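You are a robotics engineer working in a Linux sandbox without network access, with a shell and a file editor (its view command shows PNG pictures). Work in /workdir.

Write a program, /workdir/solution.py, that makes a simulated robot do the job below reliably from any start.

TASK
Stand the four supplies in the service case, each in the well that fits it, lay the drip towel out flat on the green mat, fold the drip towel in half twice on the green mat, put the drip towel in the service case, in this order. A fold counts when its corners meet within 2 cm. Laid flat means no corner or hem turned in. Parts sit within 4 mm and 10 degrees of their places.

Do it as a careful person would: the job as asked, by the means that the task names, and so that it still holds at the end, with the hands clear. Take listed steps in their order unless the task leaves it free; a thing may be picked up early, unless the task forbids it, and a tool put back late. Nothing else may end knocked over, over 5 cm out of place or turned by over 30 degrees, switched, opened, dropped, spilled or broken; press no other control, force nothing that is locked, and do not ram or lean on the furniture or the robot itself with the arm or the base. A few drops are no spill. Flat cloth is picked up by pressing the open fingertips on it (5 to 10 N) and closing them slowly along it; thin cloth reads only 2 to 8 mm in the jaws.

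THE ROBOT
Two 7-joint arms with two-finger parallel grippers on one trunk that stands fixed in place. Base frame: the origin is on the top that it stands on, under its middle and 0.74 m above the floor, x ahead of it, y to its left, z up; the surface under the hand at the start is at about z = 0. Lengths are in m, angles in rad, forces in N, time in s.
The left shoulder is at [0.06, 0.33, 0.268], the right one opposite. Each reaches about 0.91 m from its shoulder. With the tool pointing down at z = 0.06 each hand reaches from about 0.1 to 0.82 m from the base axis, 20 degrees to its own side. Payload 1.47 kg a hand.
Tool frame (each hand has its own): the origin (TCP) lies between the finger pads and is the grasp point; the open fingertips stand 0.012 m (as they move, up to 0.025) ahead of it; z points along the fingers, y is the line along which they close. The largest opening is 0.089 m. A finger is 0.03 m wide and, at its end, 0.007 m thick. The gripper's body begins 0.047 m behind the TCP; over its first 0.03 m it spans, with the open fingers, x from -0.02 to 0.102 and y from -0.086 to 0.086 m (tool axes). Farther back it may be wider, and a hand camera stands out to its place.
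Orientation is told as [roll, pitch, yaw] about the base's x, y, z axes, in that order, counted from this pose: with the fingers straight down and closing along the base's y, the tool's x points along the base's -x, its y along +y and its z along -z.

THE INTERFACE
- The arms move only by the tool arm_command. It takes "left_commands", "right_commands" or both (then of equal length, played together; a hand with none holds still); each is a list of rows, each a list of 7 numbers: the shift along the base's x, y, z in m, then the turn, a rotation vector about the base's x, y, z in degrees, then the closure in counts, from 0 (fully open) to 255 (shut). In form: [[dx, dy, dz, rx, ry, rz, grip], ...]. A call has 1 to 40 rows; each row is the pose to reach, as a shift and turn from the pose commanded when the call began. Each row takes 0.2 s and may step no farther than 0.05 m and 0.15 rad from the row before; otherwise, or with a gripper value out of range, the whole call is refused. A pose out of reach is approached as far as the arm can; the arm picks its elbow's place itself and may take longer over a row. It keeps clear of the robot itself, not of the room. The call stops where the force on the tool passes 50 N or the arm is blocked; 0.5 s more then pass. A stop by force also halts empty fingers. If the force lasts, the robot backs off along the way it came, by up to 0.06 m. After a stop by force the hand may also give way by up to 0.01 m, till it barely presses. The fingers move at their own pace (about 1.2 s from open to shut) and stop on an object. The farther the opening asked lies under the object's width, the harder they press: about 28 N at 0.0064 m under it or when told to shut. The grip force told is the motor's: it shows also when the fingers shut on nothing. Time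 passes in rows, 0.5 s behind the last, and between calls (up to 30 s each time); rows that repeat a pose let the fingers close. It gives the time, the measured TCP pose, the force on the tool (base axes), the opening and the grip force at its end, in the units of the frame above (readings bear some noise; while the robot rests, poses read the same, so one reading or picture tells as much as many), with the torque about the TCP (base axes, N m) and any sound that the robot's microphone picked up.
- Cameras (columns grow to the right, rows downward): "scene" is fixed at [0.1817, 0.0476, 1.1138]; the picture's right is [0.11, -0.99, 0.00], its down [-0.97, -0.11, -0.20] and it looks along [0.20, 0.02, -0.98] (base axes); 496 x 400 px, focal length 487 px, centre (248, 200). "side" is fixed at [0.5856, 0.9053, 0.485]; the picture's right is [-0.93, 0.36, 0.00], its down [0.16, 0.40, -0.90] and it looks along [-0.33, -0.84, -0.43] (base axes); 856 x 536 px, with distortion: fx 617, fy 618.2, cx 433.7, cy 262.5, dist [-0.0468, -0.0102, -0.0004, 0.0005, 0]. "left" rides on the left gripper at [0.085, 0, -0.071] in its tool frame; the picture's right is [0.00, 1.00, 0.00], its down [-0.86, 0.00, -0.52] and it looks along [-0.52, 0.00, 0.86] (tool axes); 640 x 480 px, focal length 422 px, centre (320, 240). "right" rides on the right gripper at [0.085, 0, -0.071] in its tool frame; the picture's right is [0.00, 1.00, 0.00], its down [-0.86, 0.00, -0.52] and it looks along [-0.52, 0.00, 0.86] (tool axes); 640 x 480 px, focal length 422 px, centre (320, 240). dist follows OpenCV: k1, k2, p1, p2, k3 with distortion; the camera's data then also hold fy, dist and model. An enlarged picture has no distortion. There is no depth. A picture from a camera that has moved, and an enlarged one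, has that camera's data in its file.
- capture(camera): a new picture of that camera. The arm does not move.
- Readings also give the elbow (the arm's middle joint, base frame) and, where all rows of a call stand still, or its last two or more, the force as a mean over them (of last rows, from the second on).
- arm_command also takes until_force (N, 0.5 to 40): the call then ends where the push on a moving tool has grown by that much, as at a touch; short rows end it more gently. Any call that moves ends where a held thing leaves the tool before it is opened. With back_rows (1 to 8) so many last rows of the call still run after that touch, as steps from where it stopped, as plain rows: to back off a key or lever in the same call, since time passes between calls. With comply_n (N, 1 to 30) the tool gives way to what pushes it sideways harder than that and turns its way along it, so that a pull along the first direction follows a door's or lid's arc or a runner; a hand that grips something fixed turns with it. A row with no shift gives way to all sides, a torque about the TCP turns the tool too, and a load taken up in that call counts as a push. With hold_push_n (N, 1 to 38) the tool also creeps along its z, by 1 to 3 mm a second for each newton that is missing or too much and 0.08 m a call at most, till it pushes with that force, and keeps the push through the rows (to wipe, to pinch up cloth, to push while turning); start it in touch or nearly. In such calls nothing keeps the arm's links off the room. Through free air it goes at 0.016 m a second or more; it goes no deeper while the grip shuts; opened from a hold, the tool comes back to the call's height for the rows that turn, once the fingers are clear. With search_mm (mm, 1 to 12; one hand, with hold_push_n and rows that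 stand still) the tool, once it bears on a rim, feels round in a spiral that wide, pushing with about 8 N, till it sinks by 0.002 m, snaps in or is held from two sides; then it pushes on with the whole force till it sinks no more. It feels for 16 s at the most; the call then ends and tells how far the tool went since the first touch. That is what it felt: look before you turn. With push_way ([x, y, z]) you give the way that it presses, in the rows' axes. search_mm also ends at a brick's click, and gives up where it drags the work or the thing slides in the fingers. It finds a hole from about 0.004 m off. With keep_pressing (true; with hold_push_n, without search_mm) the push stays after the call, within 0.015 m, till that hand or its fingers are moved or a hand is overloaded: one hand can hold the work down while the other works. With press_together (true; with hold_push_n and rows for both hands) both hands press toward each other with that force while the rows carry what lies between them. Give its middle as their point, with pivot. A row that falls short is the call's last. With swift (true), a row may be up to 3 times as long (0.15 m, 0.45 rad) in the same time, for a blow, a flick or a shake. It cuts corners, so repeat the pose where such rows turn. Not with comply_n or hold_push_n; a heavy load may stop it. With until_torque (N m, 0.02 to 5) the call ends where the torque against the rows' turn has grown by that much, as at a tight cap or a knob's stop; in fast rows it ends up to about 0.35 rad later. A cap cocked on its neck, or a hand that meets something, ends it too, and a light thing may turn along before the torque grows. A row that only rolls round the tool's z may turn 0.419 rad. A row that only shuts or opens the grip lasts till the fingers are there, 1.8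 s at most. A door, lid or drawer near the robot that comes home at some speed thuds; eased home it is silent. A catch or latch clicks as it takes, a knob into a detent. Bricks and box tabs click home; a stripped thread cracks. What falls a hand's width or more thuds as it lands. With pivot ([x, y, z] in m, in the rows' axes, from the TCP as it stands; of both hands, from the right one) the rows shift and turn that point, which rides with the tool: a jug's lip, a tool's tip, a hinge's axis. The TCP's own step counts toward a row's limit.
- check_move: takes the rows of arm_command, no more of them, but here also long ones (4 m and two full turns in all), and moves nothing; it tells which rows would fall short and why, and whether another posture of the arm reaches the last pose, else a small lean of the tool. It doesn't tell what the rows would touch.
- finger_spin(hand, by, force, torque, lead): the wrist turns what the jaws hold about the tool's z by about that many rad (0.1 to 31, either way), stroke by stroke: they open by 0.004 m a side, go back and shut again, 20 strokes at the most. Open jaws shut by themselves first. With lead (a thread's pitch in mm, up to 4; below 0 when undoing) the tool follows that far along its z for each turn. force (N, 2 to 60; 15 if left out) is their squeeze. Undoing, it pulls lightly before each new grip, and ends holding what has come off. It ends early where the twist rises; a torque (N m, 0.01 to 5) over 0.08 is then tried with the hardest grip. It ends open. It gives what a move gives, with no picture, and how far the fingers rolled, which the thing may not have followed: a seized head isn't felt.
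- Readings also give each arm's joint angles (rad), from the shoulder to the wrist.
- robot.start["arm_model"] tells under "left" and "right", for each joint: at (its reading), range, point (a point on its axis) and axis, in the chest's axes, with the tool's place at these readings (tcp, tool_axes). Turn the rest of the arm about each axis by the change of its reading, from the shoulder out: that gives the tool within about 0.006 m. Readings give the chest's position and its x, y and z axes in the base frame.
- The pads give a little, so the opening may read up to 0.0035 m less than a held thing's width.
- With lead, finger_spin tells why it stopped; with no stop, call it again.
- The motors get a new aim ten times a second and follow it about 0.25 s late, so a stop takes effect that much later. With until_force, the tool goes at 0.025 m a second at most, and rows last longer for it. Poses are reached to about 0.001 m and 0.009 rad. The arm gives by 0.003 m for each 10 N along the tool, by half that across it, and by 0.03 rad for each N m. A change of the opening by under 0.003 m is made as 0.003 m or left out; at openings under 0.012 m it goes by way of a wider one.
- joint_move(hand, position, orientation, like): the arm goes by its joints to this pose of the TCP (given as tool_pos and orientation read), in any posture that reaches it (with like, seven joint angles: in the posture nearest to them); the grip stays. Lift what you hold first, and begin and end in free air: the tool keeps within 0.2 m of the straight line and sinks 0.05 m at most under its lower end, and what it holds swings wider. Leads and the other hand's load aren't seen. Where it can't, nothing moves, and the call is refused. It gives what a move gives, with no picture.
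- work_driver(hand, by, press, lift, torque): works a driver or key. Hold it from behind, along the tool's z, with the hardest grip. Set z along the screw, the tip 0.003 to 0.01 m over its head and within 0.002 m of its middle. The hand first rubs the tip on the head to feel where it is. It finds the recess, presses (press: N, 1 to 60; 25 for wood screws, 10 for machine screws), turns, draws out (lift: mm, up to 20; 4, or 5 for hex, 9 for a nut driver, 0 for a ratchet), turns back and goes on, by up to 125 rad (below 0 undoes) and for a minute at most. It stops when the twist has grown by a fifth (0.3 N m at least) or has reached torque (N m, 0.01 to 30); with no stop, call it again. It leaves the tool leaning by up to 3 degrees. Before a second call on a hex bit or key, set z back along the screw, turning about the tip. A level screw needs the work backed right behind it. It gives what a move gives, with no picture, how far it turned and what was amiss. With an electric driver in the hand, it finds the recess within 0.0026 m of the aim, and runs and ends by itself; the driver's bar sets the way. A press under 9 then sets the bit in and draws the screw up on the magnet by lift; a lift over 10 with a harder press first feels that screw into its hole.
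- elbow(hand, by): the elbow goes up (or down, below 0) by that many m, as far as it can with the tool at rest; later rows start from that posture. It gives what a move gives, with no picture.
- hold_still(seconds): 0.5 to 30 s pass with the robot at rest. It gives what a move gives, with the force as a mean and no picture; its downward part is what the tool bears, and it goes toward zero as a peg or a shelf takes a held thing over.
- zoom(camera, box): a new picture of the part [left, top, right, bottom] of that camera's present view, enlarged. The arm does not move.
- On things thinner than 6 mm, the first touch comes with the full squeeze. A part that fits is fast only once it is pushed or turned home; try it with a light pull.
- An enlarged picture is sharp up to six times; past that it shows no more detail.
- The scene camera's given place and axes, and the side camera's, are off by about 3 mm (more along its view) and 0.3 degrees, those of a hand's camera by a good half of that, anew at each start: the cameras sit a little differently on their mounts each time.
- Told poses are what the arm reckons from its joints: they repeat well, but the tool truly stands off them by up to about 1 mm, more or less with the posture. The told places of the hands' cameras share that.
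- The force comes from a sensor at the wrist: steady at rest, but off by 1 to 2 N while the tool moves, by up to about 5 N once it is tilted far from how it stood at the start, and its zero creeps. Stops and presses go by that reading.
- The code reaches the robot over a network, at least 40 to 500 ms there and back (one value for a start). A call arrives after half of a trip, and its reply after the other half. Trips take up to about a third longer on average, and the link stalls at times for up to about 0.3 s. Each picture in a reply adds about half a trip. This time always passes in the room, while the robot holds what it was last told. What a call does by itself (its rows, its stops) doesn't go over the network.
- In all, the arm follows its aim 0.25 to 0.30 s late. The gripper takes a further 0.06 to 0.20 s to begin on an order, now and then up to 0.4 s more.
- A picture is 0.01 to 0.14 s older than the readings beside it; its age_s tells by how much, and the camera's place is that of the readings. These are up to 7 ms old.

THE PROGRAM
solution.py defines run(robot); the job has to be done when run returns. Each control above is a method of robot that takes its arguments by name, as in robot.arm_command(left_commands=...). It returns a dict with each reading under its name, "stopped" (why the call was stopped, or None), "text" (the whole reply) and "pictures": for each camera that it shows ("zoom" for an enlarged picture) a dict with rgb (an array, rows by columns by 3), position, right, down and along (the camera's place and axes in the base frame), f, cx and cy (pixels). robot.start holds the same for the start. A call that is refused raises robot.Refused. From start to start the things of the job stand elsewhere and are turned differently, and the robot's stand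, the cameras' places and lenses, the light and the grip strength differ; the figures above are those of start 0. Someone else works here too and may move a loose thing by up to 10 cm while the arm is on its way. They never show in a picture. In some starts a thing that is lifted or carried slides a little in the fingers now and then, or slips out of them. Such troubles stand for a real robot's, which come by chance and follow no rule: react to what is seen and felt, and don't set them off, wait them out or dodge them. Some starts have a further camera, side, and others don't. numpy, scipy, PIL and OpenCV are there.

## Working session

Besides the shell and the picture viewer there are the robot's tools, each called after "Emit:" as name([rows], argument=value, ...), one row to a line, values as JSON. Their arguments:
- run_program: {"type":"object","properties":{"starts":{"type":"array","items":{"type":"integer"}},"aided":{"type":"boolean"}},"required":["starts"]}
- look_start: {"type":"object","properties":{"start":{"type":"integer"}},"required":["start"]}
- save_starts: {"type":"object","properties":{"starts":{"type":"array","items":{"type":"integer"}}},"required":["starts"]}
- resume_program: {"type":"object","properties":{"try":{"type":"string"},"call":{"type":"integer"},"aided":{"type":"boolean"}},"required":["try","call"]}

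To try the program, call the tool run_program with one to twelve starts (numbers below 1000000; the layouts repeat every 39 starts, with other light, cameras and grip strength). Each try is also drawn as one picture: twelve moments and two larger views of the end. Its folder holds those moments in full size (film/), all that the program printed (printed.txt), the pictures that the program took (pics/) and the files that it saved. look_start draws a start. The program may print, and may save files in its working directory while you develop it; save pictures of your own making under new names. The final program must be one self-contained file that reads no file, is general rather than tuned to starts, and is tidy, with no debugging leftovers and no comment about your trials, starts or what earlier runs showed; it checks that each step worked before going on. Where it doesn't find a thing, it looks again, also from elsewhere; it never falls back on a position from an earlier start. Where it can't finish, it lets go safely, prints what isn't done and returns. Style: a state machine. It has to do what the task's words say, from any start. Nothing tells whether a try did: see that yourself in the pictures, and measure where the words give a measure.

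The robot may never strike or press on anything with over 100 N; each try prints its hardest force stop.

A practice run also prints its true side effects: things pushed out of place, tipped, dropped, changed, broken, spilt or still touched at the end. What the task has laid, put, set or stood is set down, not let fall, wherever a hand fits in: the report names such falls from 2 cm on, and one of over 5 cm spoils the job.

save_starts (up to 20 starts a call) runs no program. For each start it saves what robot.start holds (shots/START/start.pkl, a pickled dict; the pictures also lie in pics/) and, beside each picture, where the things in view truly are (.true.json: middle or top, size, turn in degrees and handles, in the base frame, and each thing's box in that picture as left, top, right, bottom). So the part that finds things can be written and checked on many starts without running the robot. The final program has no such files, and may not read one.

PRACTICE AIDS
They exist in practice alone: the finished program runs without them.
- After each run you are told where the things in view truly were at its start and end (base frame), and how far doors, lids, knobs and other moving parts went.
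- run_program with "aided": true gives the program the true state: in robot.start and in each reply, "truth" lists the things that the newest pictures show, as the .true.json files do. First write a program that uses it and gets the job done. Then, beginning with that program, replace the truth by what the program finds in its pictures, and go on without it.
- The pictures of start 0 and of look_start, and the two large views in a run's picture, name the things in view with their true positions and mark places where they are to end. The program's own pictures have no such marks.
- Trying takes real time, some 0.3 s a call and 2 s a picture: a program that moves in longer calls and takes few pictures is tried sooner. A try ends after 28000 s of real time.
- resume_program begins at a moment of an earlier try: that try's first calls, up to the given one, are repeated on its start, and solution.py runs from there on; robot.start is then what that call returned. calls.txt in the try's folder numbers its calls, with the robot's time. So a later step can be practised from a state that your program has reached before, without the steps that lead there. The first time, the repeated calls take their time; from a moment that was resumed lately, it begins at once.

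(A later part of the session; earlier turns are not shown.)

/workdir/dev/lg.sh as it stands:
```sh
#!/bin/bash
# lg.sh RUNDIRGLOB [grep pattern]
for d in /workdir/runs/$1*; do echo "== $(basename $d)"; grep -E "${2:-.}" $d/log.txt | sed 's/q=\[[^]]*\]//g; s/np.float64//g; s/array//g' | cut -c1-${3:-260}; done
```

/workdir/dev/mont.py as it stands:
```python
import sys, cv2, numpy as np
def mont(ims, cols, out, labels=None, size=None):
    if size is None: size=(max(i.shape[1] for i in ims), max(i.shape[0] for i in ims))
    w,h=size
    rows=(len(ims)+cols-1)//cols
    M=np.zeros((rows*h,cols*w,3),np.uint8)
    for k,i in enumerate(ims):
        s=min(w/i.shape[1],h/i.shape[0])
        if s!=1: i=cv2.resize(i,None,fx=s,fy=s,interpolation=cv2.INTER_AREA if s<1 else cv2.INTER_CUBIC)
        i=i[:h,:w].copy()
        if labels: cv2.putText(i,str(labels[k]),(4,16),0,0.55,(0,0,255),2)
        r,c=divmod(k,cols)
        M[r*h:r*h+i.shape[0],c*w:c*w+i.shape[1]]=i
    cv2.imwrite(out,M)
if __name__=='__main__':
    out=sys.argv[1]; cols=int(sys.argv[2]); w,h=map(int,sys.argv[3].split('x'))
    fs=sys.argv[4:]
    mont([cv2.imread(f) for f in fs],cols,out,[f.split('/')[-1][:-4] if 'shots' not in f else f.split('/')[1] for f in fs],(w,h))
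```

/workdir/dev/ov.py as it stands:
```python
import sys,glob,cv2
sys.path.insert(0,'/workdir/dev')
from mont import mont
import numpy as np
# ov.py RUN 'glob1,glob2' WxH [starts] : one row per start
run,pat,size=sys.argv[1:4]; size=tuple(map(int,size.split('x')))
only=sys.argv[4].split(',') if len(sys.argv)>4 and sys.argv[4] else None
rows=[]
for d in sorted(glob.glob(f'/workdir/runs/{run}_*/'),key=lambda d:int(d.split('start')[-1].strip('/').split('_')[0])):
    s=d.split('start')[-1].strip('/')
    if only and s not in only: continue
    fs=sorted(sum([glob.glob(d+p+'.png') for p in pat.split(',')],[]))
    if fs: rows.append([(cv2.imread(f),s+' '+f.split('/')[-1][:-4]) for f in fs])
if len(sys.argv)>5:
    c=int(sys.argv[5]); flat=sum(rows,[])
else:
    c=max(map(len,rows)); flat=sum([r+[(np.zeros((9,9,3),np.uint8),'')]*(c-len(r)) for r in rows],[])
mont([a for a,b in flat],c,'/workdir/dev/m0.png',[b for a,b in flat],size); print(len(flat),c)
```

```bash
cd /workdir && python3 dev/ov.py 017 'o?' 220x165 && dev/lg.sh 017 '^(act|SETBACK|towel|Trace)' 60 | sed 's/ top.*//' | tr '\n' ';' | sed 's/==/\n/g; s/towel[0-9] //g; s/act //g'
```

```text
108 9

 017_start0;0.29;drag;0.54;drag;0.39;drag;0.46;drag;0.39;drag;0.34;drag;0.38;drag;0.39;drag;0.36;
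 017_start1;0.28;drag;0.39;drag;0.38;drag;0.31;drag;0.34;drag;0.34;drag;0.34;drag;0.34;spread 0.208;SETBACK the towel is not in the fingers;0.33;
 017_start13;0.24;drag;0.34;drag;0.36;drag;0.37;drag;0.36;drag;0.42;drag;0.43;spread 0.322;0.51;spread 0.268;SETBACK no free way leads to the place;0.51;
 017_start16;0.27;drag;0.41;spread 0.192;0.42;drag;0.35;drag;0.5;drag;0.29;drag;0.37;drag;0.4;drag;0.46;
 017_start2;0.27;drag;0.3;drag;0.37;drag;0.39;spread 0.238;0.83;spread 0.294;0.95;spread 0.276;SETBACK no free way leads to the place;0.96;spread 0.31;0.98;
 017_start20;0.28;drag;0.45;spread 0.31;0.67;spread 0.312;0.66;spread 0.286;0.66;drag;0.43;drag;0.4;drag;0.41;drag;0.38;
 017_start26;0.27;drag;SETBACK no posture reaches the place;SETBACK no posture reaches the place;SETBACK no posture reaches the place;0.4;drag;0.29;drag;SETBACK no posture reaches the place;SETBACK no posture reaches the place;SETBACK no posture reaches the place;
 017_start3;0.28;drag;0.26;drag;0.3;drag;0.45;spread 0.254;0.63;spread 0.242;0.65;drag;0.45;drag;0.44;spread 0.326;0.65;
 017_start36;0.28;drag;0.4;drag;0.46;drag;0.39;drag;0.31;drag;0.31;drag;0.45;drag;0.52;spread 0.26;0.86;
 017_start4;0.27;drag;0.3;drag;0.44;drag;0.26;drag;SETBACK the towel is not in the fingers;0.26;drag;SETBACK the towel is not in the fingers;0.26;drag;SETBACK the towel is not in the fingers;0.26;drag;SETBACK the towel is not in the fingers;0.26;drag;SETBACK the towel is not in the fingers;0.27;
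 017_start5;0.3;drag;0.41;drag;0.42;drag;0.29;drag;0.46;drag;0.34;drag;0.36;spread 0.348;0.48;drag;0.41;
 017_start6;0.28;drag;0.39;spread 0.286;0.48;drag;0.41;drag;0.29;drag;0.33;drag;0.39;drag;0.31;drag;0.36;
```

View /workdir/dev/m0.png

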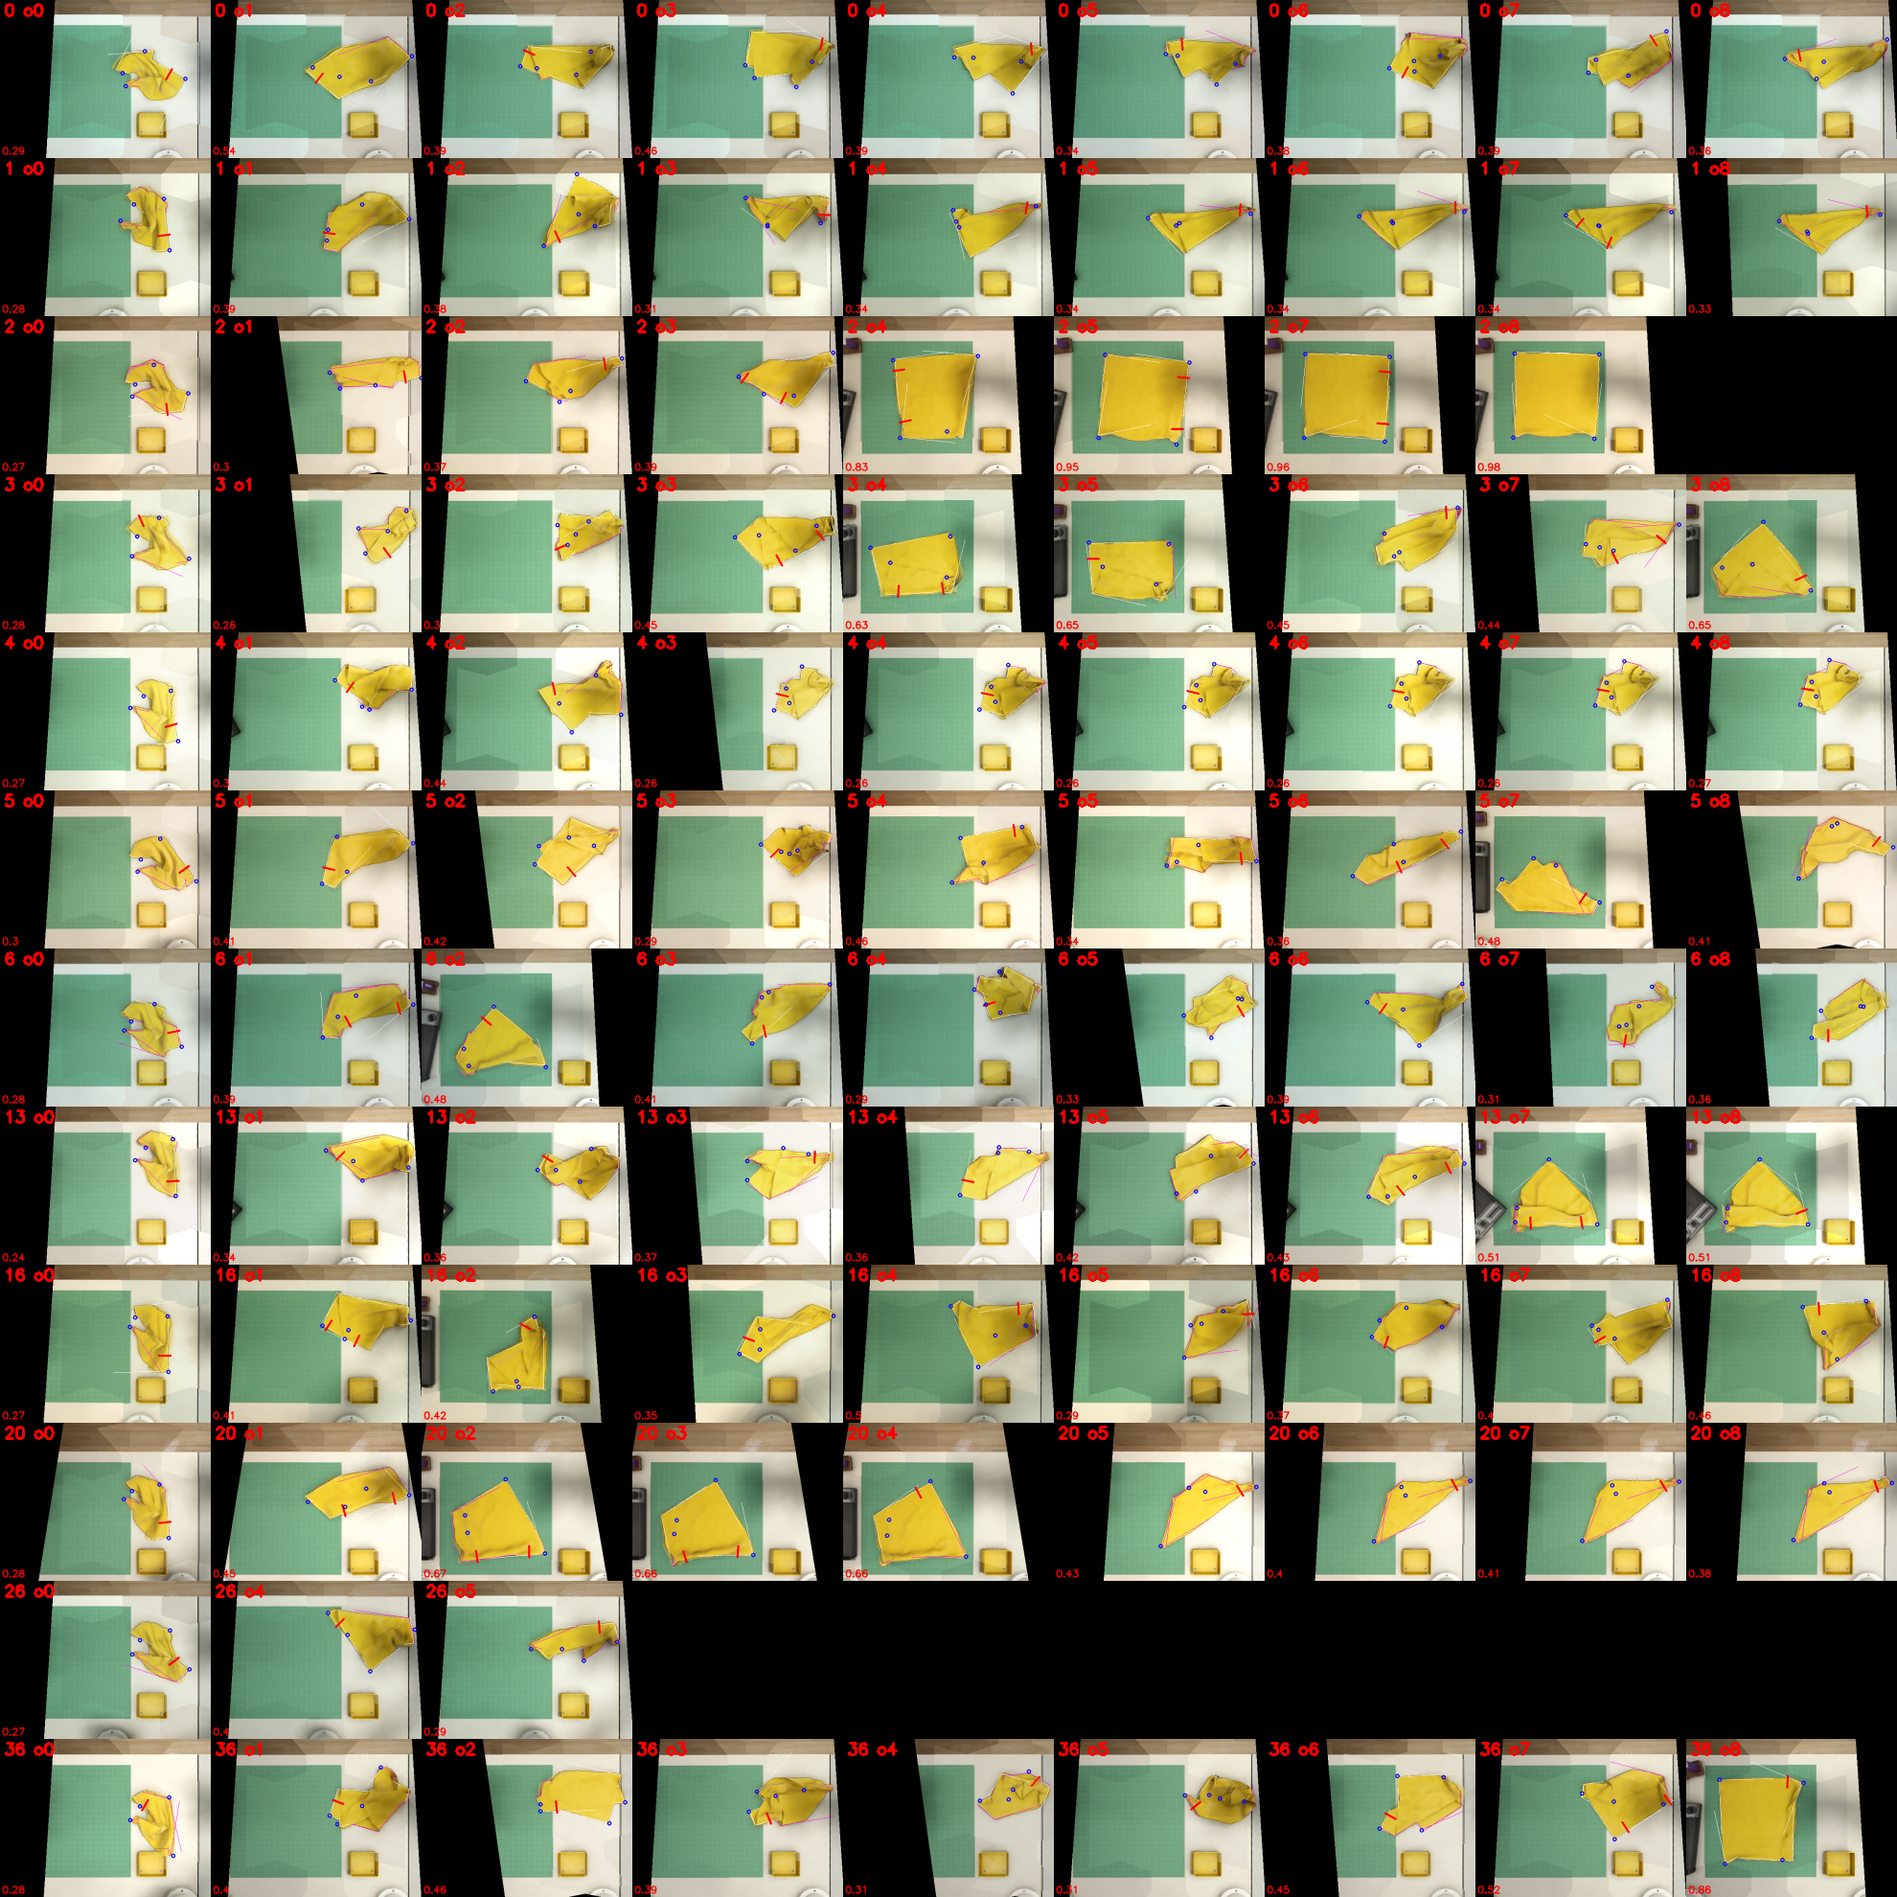

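```bash
cd /workdir
dev/lg.sh 017_start2/ '^(towel|fold|plans|enter|SETB)' 220 2>/dev/null || true; grep -E '^(towel[4-8]|fold|plans|SETB)' runs/017_start2/log.txt | cut -c1-220; ls runs/009_start0 | head -50; cat dev/old_e_towel.py | sed -n 1,400p | grep -n "def " ; cat dev/exp5.py | head -70
```

```text
== calls.txt
== film
== film.png
== log.txt
== o0.png
== o1.png
== o2.png
== o3.png
== o4.png
== o5.png
== o7.png
== o8.png
== p1.png
== p2.png
== pics
== printed.txt
== solution.py
== x001_watch_l.json
== x001_watch_l.png
== x002_watch_r.json
== x002_watch_r.png
== x003_watch_l.json
== x003_watch_l.png
== x004_watch_r.json
== x004_watch_r.png
== x005_watch_l.json
== x005_watch_l.png
== x006_watch_r.json
== x006_watch_r.png
== x007_watch_l.json
== x007_watch_l.png
== x008_watch_r.json
== x008_watch_r.png
== x009_watch_l.json
== x009_watch_l.png
== x010_watch_r.json
== x010_watch_r.png
== x011_watch_l.json
== x011_watch_l.png
== x012_watch_r.json
== x012_watch_r.png
== x013_watch_l.json
== x013_watch_l.png
== x014_watch_r.json
== x014_watch_r.png
== x015_watch_l.json
== x015_watch_l.png
== x016_watch_r.json
== x016_watch_r.png
== x017_watch_l.json
== x017_watch_l.png
== x018_watch_r.json
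== x018_watch_r.png
== x019_watch_l.json
== x019_watch_l.png
== x020_watch_r.json
== x020_watch_r.png
== x021_watch_l.json
== x021_watch_l.png
== x022_watch_r.json
== x022_watch_r.png
== x023_pinched_l.json
== x023_pinched_l.png
== x024_pinched_r.json
== x024_pinched_r.png
== x025_fold_l.json
== x025_fold_l.png
== x026_fold_r.json
== x026_fold_r.png
== x027_pinched_r.json
== x027_pinched_r.png
== x028_pinched_l.json
== x028_pinched_l.png
== x029_fold_l.json
== x029_fold_l.png
== x030_fold_r.json
== x030_fold_r.png
plans [1000.0, np.float64(2.3)]
towel4 0.83 top 0.027 z [1, 11, 1, 1] d [175, 290, 313, 301, 331, 418] [[248, -147], [223, 26], [512, 52], [527, -261]]
plans [1000.0, np.float64(2.2)]
towel5 0.95 top 0.017 z [1, 10, 1, 2] d [308, 289, 308, 313, 437, 424] [[503, -264], [199, -216], [224, 72], [531, 48]]
plans [1000.0, 1000.0]
plans [1000.0, np.float64(3.3)]
SETBACK no free way leads to the place
towel7 0.96 top 0.016 z [1, 2, 1, 2] d [299, 311, 313, 314, 438, 436] [[210, -208], [223, 91], [534, 87], [523, -226]]
plans [1000.0, np.float64(3.3)]
towel8 0.98 top 0.016 z [1, 8, 1, 1] d [311, 314, 313, 300, 442, 433] [[225, 97], [536, 93], [532, -221], [220, -203]]
plans [np.float64(0.5), 1000.0]
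fold1 0.51 top 0.021 z [1, 1, 3, 1] d [15, 314, 30, 311, 328, 297] [[316, 110], [322, 96], [334, -218], [309, -201]]
plans [1000.0, np.float64(2.7)]
fold2 0.28 top 0.04 z [1, 1, 2, 5] d [105, 46, 78, 19, 96, 94] [[313, -98], [418, -107], [395, -147], [324, -114]]
calls.txt
film
film.png
log.txt
o0.png
o1.png
o2.png
o3.png
o4.png
o5.png
o6.png
o7.png
o8.png
o9.png
pics
printed.txt
solution.py
x001_watch_l.json
x001_watch_l.png
x002_watch_r.json
x002_watch_r.png
x003_watch_l.json
x003_watch_l.png
x004_watch_r.json
x004_watch_r.png
x005_watch_l.json
x005_watch_l.png
x006_watch_r.json
x006_watch_r.png
x007_watch_l.json
x007_watch_l.png
x008_watch_r.json
x008_watch_r.png
x009_watch_l.json
x009_watch_l.png
x010_watch_r.json
x010_watch_r.png
x011_watch_l.json
x011_watch_l.png
x012_watch_r.json
x012_watch_r.png
x013_watch_l.json
x013_watch_l.png
x014_watch_r.json
x014_watch_r.png
x015_pinched_l.json
x015_pinched_l.png
x016_pinched_r.json
x016_pinched_r.png
x017_watch_l.json
19:    def yaws(self):
22:    def approach(self, yaw):
26:def withdrawal(pose, sweep):
32:def free_hem(outline, ahead):
45:def hem_pinches(a, b):
54:def end_pinch(outline, end):
61:def slant_pinches(outline):
79:def tip_pinches(outline):
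81:    def promise(corner):
90:    def __init__(self, body):
95:    def watch(self, centre, height=0.5):
110:    def step_aside(self, hand):
115:    def find_mat(self, survey):
122:    def outline(self, survey):
141:    def find_towel(self, centre):
150:    def take(self, routes, pinches):
161:    def check_hold(self, hands):
165:    def let_go(self, routes):
171:    def hang_and_drag(self, pinches):
194:    def spread_paths(self, pinches, near, middle, depth):
215:    def spread(self, pairs, near, middle, depth):
exec(open('/workdir/dev/exp4.py').read())
def experiment(spy,S):
    b=Body(spy); w=TowelWork(b); h='right'
    spy.snap('s','right'); corners('start')
    for k,(to,F) in enumerate([(0.02,4),(0.012,4),(0.007,4),(0.004,4),(0,4)]):
        C=np.array(spy.T('drip towel')['own_corners'])[:,:2]
        inw=unit(C[3]-C[0]); side=unit(C[1]-C[0])
        pn=Pinch(C[0]+0.016*side+0.014*inw,inw,0.044)
        c,r=b.plan({h:[pn.approach(y) for y in pn.yaws()]}); b.enter(r); P=r[h].path
        b.grips[h]=closure(pn.opening); b.move({h:[P[1]]},0.025)
        cl=closure(to) if to else 255
        b.grip([h],[None]*4+[cl,cl],hold_push_n=F); b.run({h:[P[2]]},0.025); spy.snap('up',h); corners(f'up {to}')
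        b.run({h:[P[1]]},0.025); b.grip([h],[closure(0.044)]); b.run({h:[P[0]]}); spy.snap('after',h); corners('after')
    for F,T in ((10,4),(10,38)):
        C=np.array(spy.T('drip towel')['own_corners'])[:,:2]
        pn=Pinch(C[0]+0.012*side+0.012*inw,inw,0.0)
        P=[tool(at(pn.point+o*inw,z),heading(-P[0].R[:,0])) for o,z in ((0.03,0.1),(0.03,0.035),(0,0.035),(0,0.1))]
        b.grip([h],[255]); b.run({h:P[:3]},0.025); b.grip([h],[None]*T,hold_push_n=F); b.run({h:P[3:]}); spy.snap('press',h); corners('press')
```

```bash
cd /workdir && sed -n 1,88p dev/old_e_towel.py; sed -n 148,260p dev/old_e_towel.py; python3 dev/ov.py 009 'o[0-6]' 260x195
```

```text
# ---------------------------------------------------------------- the towel

TOWEL = 0.30                      # side of the towel
SCRAP_TRAY = vec(0.095, 0.103)    # a tray of the towel's colour
PINCH_OPENING = 0.044
PINCH_INSET = 0.013               # the grasp point lies this far inside a hem
PINCH_FORCE = 7.0
HOVER = 0.11
TOUCH = 0.029                     # tool height at which half-open fingertips are just off the table
LAID = 0.031                      # tool height at which held cloth is let go


class Pinch(NamedTuple):
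    """Where to take the cloth, the line along which the fingers close, and their opening."""
    point: np.ndarray
    way: np.ndarray
    opening: float = PINCH_OPENING

    def yaws(self):
        return [heading(self.way) + sense * np.pi / 2 for sense in (1, -1)]

    def approach(self, yaw):
        return [tool(at(self.point, z), yaw) for z in (HOVER, TOUCH, 0.07)]


def withdrawal(pose, sweep):
    """The fingers brush the freed edge down along `sweep`, and rise."""
    end = pose.shifted(at(sweep, 0))
    return [end, end.at_height(0.13)]


def free_hem(outline, ahead):
    """Two square corners joined by a whole side of the towel, the farther ahead the better."""
    options = []
    for a, b in itertools.permutations(outline.corners, 2):
        way, length = unit(b.point - a.point), norm(b.point - a.point)
        bow = np.abs((outline.between(a, b) - a.point) @ perp(way)).max()
        fault = max(abs(length - TOWEL) / 0.04, bow / 0.03,
                    *(abs(c.angle - np.pi / 2) / np.radians(22) for c in (a, b)))
        if fault < 1:
            options.append((fault + 0.6 * perp(way) @ ahead, a, b))
    return min(options, key=lambda option: option[0])[1:] if options else None


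def hem_pinches(a, b):
    """Pinches across a hem, right beside its two corners."""
    pinches = []
    for corner, way, sense in ((a, a.ways[0], 1), (b, b.ways[1], -1)):
        inward = sense * perp(way)
        pinches.append(Pinch(corner.point + 0.016 * way + PINCH_INSET * inward, inward))
    return pinches


def end_pinch(outline, end):
    """A pinch on a point of the rim that sticks out."""
    near = outline.points[np.linalg.norm(outline.points - end, axis=1) < 0.04]
    inward = unit(near.mean(0) - end)
    return Pinch(end + 0.018 * inward, inward)


def slant_pinches(outline):
    """For a towel drawn out long: one end, and a hem point beside a corner at the other end."""
    options = []
    for tip in outline.corners:
        spans = np.linalg.norm(outline.points - tip.point, axis=1)
        if abs(tip.angle - np.pi / 2) > np.radians(25) or spans.max() < 0.32:
            continue
        end = end_pinch(outline, outline.points[np.argmax(spans)])
        for sense, length in zip((1, -1), tip.lengths):
            out = min(length - 0.035, 0.125)
            hem = outline.stretch(tip.index, sense, max(out - 0.016, 0), max(out + 0.016, 0.01))
            inward = sense * perp(unit(hem[-1] - hem[0]))
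            pinch = Pinch(hem.mean(0) + PINCH_INSET * inward, inward)
            if out > 0.045 and norm(pinch.point - end.point) > 0.24:
                options.append((out + spans.max(), end, pinch))
    return [option[1:] for option in sorted(options, key=lambda option: -option[0])]


def tip_pinches(outline):
    """Pinches on the points that stick out, the likeliest true corners first."""
    def promise(corner):
        square = abs(corner.angle - np.pi / 2) < np.radians(20)
        return norm(corner.point - outline.centre) + square * (0.02 + 0.3 * min(*corner.lengths, 0.1))
    return [end_pinch(outline, c.point) for c in sorted(outline.corners, key=promise, reverse=True)]


class TowelWork:
    """Looks at the towel and handles it."""
        return outline

    def take(self, routes, pinches):
        """Pinches the cloth up at the routes' second waypoints."""
        body, hands = self.body, list(pinches)
        body.enter(routes)
        body.grips.update({hand: closure(pinches[hand].opening) for hand in hands})
        body.move({hand: [routes[hand].path[1]] for hand in hands}, 0.025)
        body.grip(hands, [None] * 4 + [255, 255], hold_push_n=PINCH_FORCE)
        body.run({hand: [routes[hand].path[2]] for hand in hands}, 0.025)
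        dbg('pinched', hands, pinches)
        self.check_hold(hands)

    def check_hold(self, hands):
        if min(self.body.opening(hand) for hand in hands) < 0.0007:
            raise Setback("the towel is not in the fingers")

    def let_go(self, routes):
        """Opens the fingers and follows the routes' last two waypoints."""
        self.check_hold(routes)
        self.body.grip(routes, [closure(0.035)])
        self.body.run({hand: route.path[-2:] for hand, route in routes.items()}, 0.025)

    def hang_and_drag(self, pinches):
        """Lifts the towel by one point and draws it down across the mat, to trail behind."""
        self.step_aside("left")
        start, end = self.mat.place(0.05, -0.44), self.mat.place(0.05, 0.11)
        outward = unit(start - self.body.arms["right"].shoulder[:2])
        for pinch in pinches:
            paths = []
            for yaw, twist in itertools.product(pinch.yaws(), (0.0, 1.0, -1.0)):
                down = tool(at(end, LAID), yaw + twist)
                paths.append(pinch.approach(yaw) + [
                    tool(at((pinch.point + start) / 2, 0.3), yaw + twist / 2),
                    tool(at(start, 0.43), yaw + twist, -0.3 * outward),
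                    down.shifted(at(0.3 * (start - end), 0)).at_height(0.1), down] + withdrawal(down, vec(0, 0)))
            cost, routes = self.body.plan({"right": paths}, bias=0.02)
            dbg('drag plan', cost)
            if routes:
                break
        self.take(routes, {"right": pinch})
        path = routes["right"].path
        self.body.run({"right": path[3:5]})
        self.body.run({"right": path[5:7]}, 0.035)
        self.let_go(routes)

    def spread_paths(self, pinches, near, middle, depth):
        """For each hand, the ways to take its pinch, hang the towel and draw it down toward the robot."""
        ahead = along(self.mat.angle)
        line = pinches["left"].point - pinches["right"].point
        swing = wrap(heading(perp(ahead)) - heading(line))
        centre = (pinches["left"].point + pinches["right"].point) / 2
        far, end = self.mat.place(0.22, middle), self.mat.place(near, middle)
        top = depth + 0.05
        stages = ((centre + 0.2 * (far - centre), 0.2, 0.25, 0.0),
                  (centre + 0.5 * (far - centre), top, 0.65, 0.3),
                  (far, top, 1, 0.6), (far + 0.7 * (end - far), 0.085, 1, 0.2), (end, LAID, 1, 0.0))
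        choices = {hand: [] for hand in HANDS}
        for hand, pinch in pinches.items():
            for yaw in pinch.yaws():
                path = pinch.approach(yaw)
                for middle_point, z, share, lean in stages:
                    offset = SIDE[hand] * norm(line) / 2 * along(heading(line) + share * swing)
                    path.append(tool(at(middle_point + offset, z), yaw + share * swing, -lean * ahead))
                choices[hand].append(path + withdrawal(path[-1], -SWEEP * ahead))
        return choices

    def spread(self, pairs, near, middle, depth):
        """Takes the towel at two points, hangs it between them and lays it out."""
        for pair in pairs:
            shares = [dict(zip(hands, pair)) for hands in (HANDS, HANDS[::-1])]
            plans = [(*self.body.plan(self.spread_paths(share, near, middle, depth)), share) for share in shares]
            cost, routes, pinches = min(plans, key=lambda plan: plan[0])
            dbg('spread plan', [p[0] for p in plans])
            if routes:
                break
        self.take(routes, pinches)
        self.body.run({hand: routes[hand].path[3:6] for hand in HANDS})
        self.check_hold(HANDS)
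        self.body.run({hand: routes[hand].path[6:8] for hand in HANDS}, 0.03)
        dbg('laid', HANDS)
        self.let_go(routes)


SWEEP = 0.0
84 7
```

View /workdir/dev/m0.png

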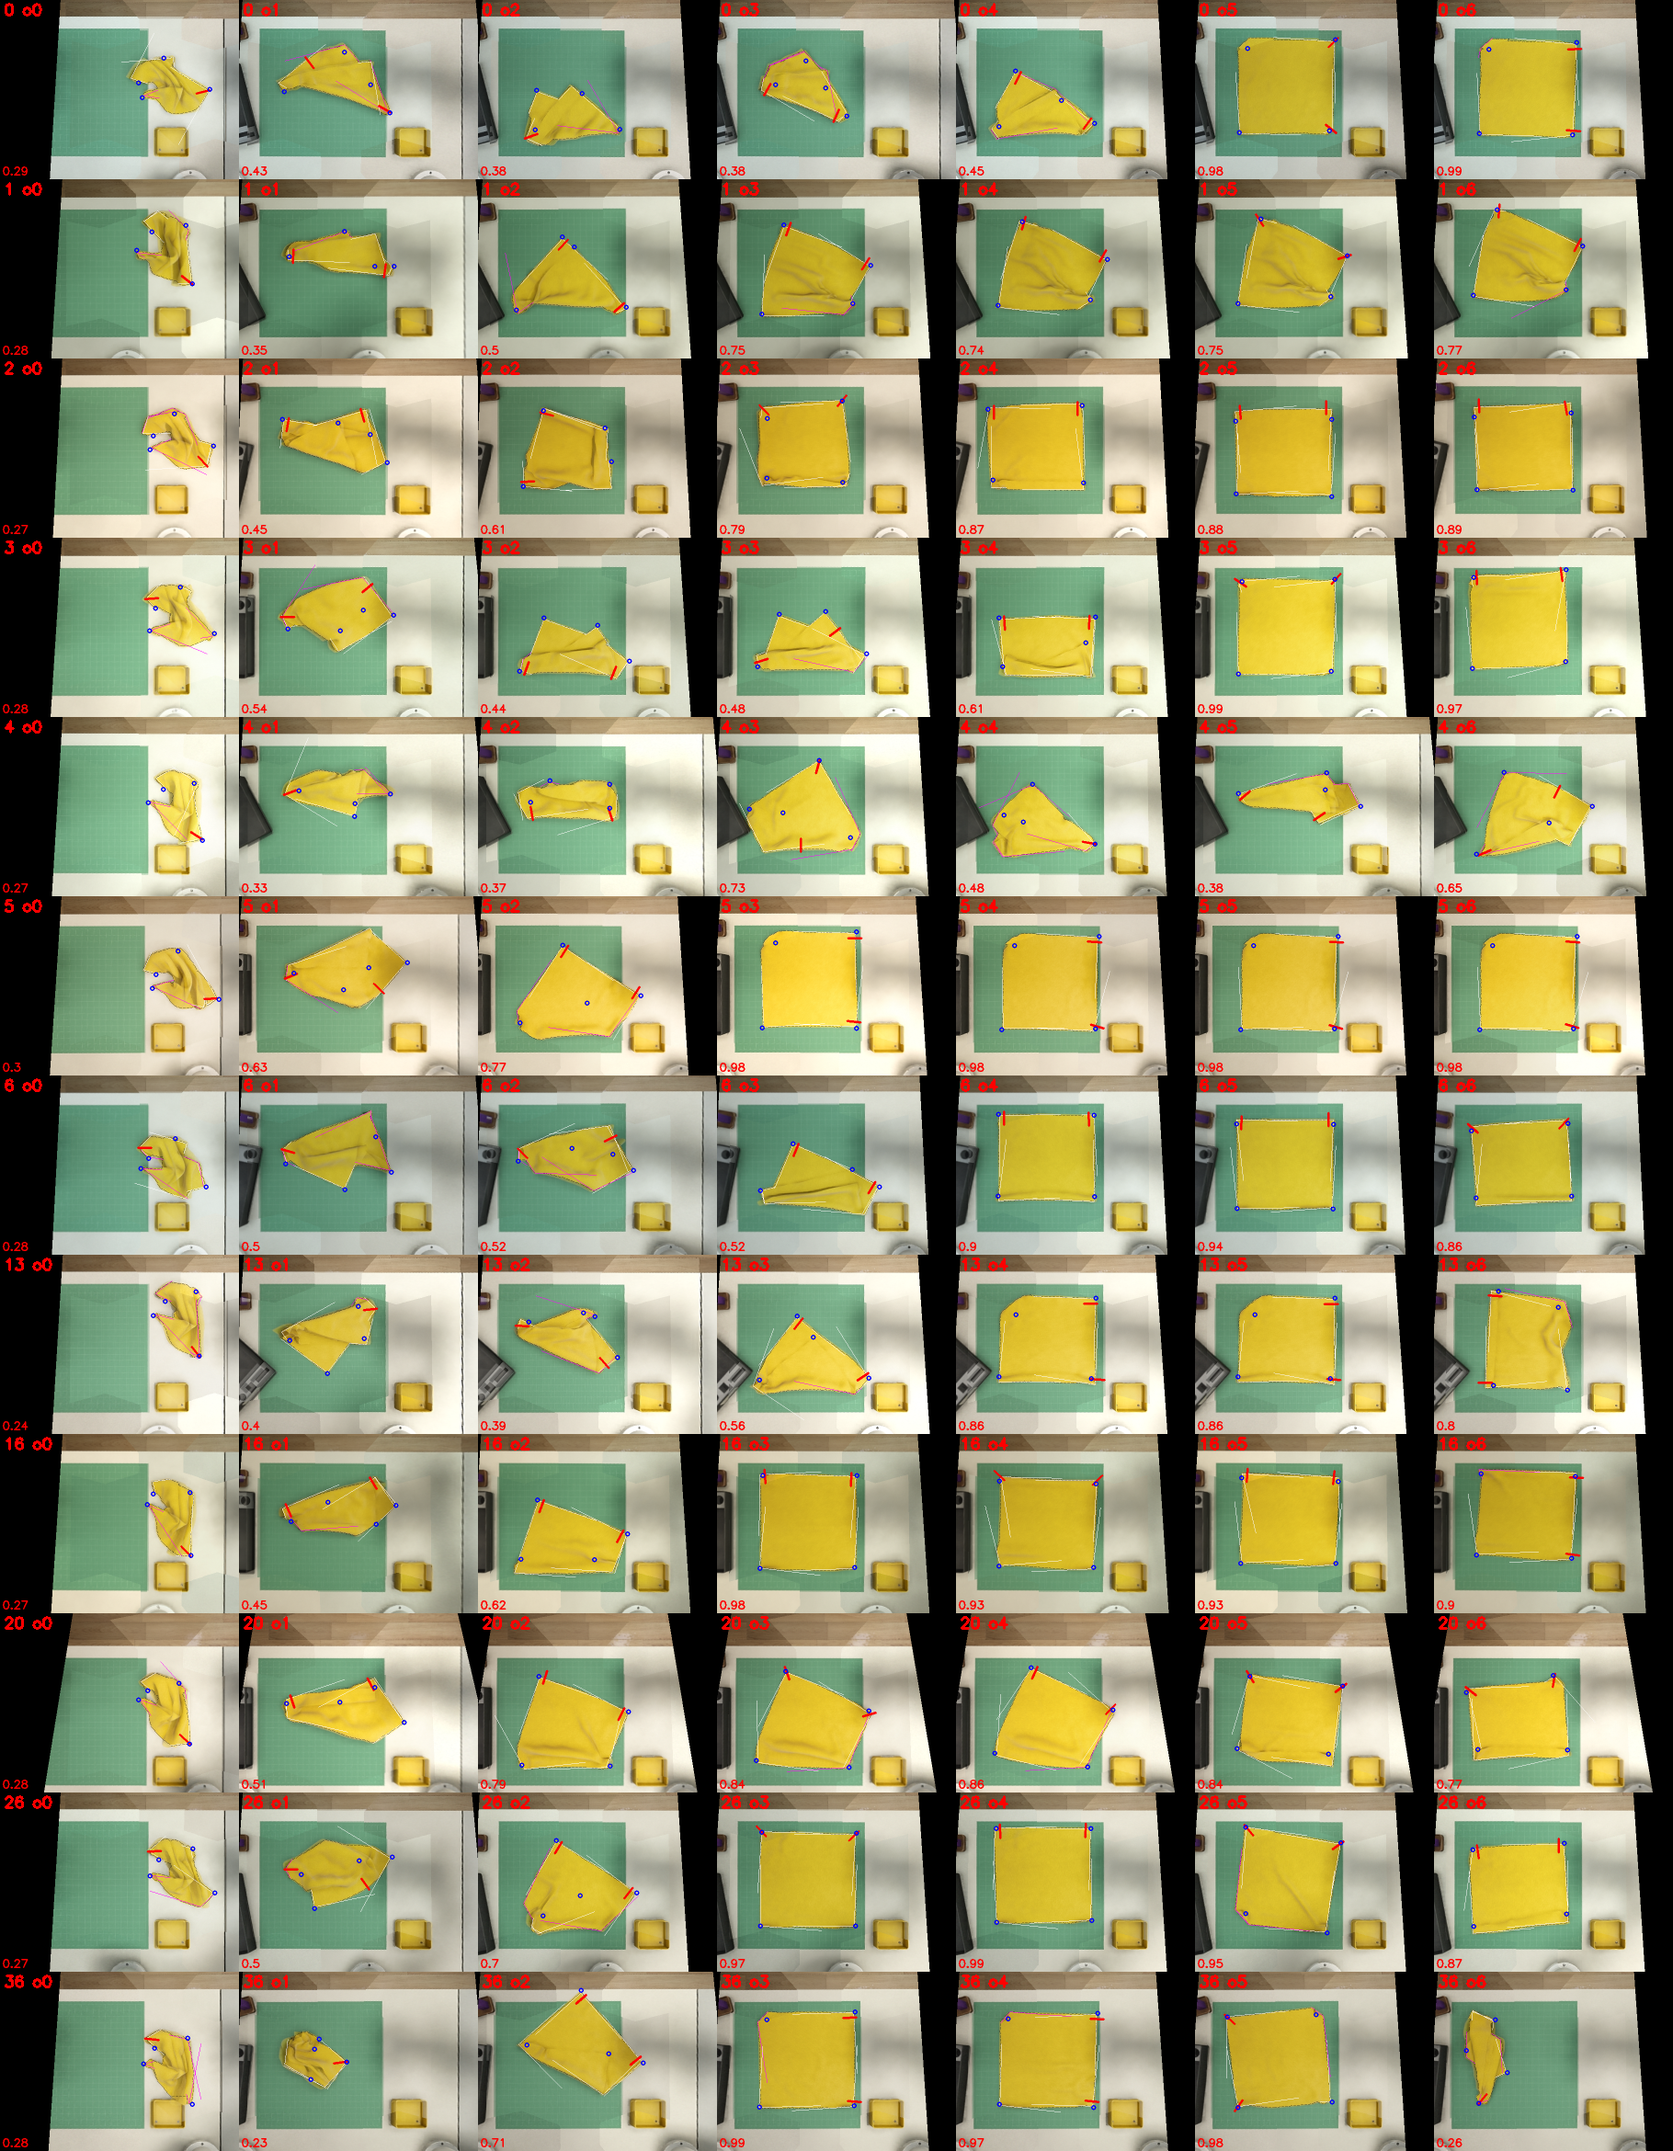

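```bash
cd /workdir && which gcc cc g++ clang tcc; python3 -c "import numba" ; python3 -c "import mujoco"; python3 dev/ov.py 017 'x021*,x023*,x024*,x025*,x026*,x027*,x028*,x029*,x030*' 560x420 2 3; grep -A14 -E '^fold1' runs/017_start2/log.txt | sed 's/q=\[[^]]*\]//g' | cut -c1-260
```

```text
9 3
fold1 0.51 top 0.021 z [1, 1, 3, 1] d [15, 314, 30, 311, 328, 297] [[316, 110], [322, 96], [334, -218], [309, -201]]
plans [1000.0, np.float64(2.7)]
enter 0.5 [('right', 1), ('left', 1)]
  #135 [312.4/1994] joint  dq=0.08 | r [ 0.33  -0.056  0.13 ] [-0.  -0.2  0. ] F=[0.  0.3 0.4] w=0.0883 g=0.0   
  #136 [315.1/1997] joint  dq=0.01 | l [ 0.451 -0.056  0.129] [-0.   -0.2   3.14] F=[-0.3  0.4  0.5] w=0.0888 g=0.1   
  #137 [316.5/1999] arm_c4  | l [ 0.449 -0.056  0.035] [ 0.   -0.2  -3.14] F=[-0.6  0.4  0.4] w=0.0343 g=0.1  | r [ 0.33  -0.056  0.034] [ 0.  -0.2 -0. ] F=[-0.2  0.2  0.4] w=0.0343 g=0.0   
  #138 [323.1/2021] arm_c6 {'hold_push_n': 7.0} | l [ 0.449 -0.057  0.029] [ 0.01 -0.2  -3.14] F=[-1.1  0.9  6.6] w=0.0036 g=5.9  | r [ 0.331 -0.055  0.029] [ 0.  -0.2  0. ] F=[-0.3 -0.5  7.6] w=0.0036 g=8.6   
  #139 [324.1/2026] arm_c2  | l [ 0.448 -0.055  0.066] [-0.   -0.2   3.14] F=[-0.7  0.1  0.1] w=0.0031 g=5.0  | r [ 0.33  -0.057  0.068] [ 0.  -0.2  0. ] F=[0.8 0.5 0.6] w=0.0024 g=4.8   
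pinched ['right', 'left']
  #140 x027_pinched_r
  #141 x028_pinched_l
  #142 [325.5/2035] arm_c3  | l [ 0.451 -0.056  0.2  ] [-0.   -0.2   3.14] F=[-1.4  0.3 -0.4] w=0.0031 g=6.1  | r [ 0.33  -0.057  0.2  ] [ 0.   -0.21  0.  ] F=[0.9 0.3 0.5] w=0.0024 g=4.4   
hung ['right', 'left']
  #143 [328.9/2053] arm_c14  | l [0.453 0.023 0.036] [ 0.   -0.2   3.14] F=[-1.5  0.   2.8] w=0.0041 g=7.6  | r [0.333 0.024 0.035] [-0.01 -0.2   0.  ] F=[ 1.  -0.1  1. ] w=0.0024 g=5.4   
  #144 [330.3/2059] arm_c1  | l [0.453 0.023 0.035] [ 0.   -0.2   3.14] F=[-0.3  0.5  0.6] w=0.0348 g=0.0  | r [0.333 0.024 0.035] [-0.  -0.2  0. ] F=[0.  0.  0.2] w=0.0355 g=0.1   which: no gcc in (/usr/local/sbin:/usr/local/bin:/usr/sbin:/usr/bin:/sbin:/bin)
which: no cc in (/usr/local/sbin:/usr/local/bin:/usr/sbin:/usr/bin:/sbin:/bin)
which: no g++ in (/usr/local/sbin:/usr/local/bin:/usr/sbin:/usr/bin:/sbin:/bin)
which: no clang in (/usr/local/sbin:/usr/local/bin:/usr/sbin:/usr/bin:/sbin:/bin)
which: no tcc in (/usr/local/sbin:/usr/local/bin:/usr/sbin:/usr/bin:/sbin:/bin)
Traceback (most recent call last):
  File "<string>", line 1, in <module>
    import numba
ModuleNotFoundError: No module named 'numba'
```

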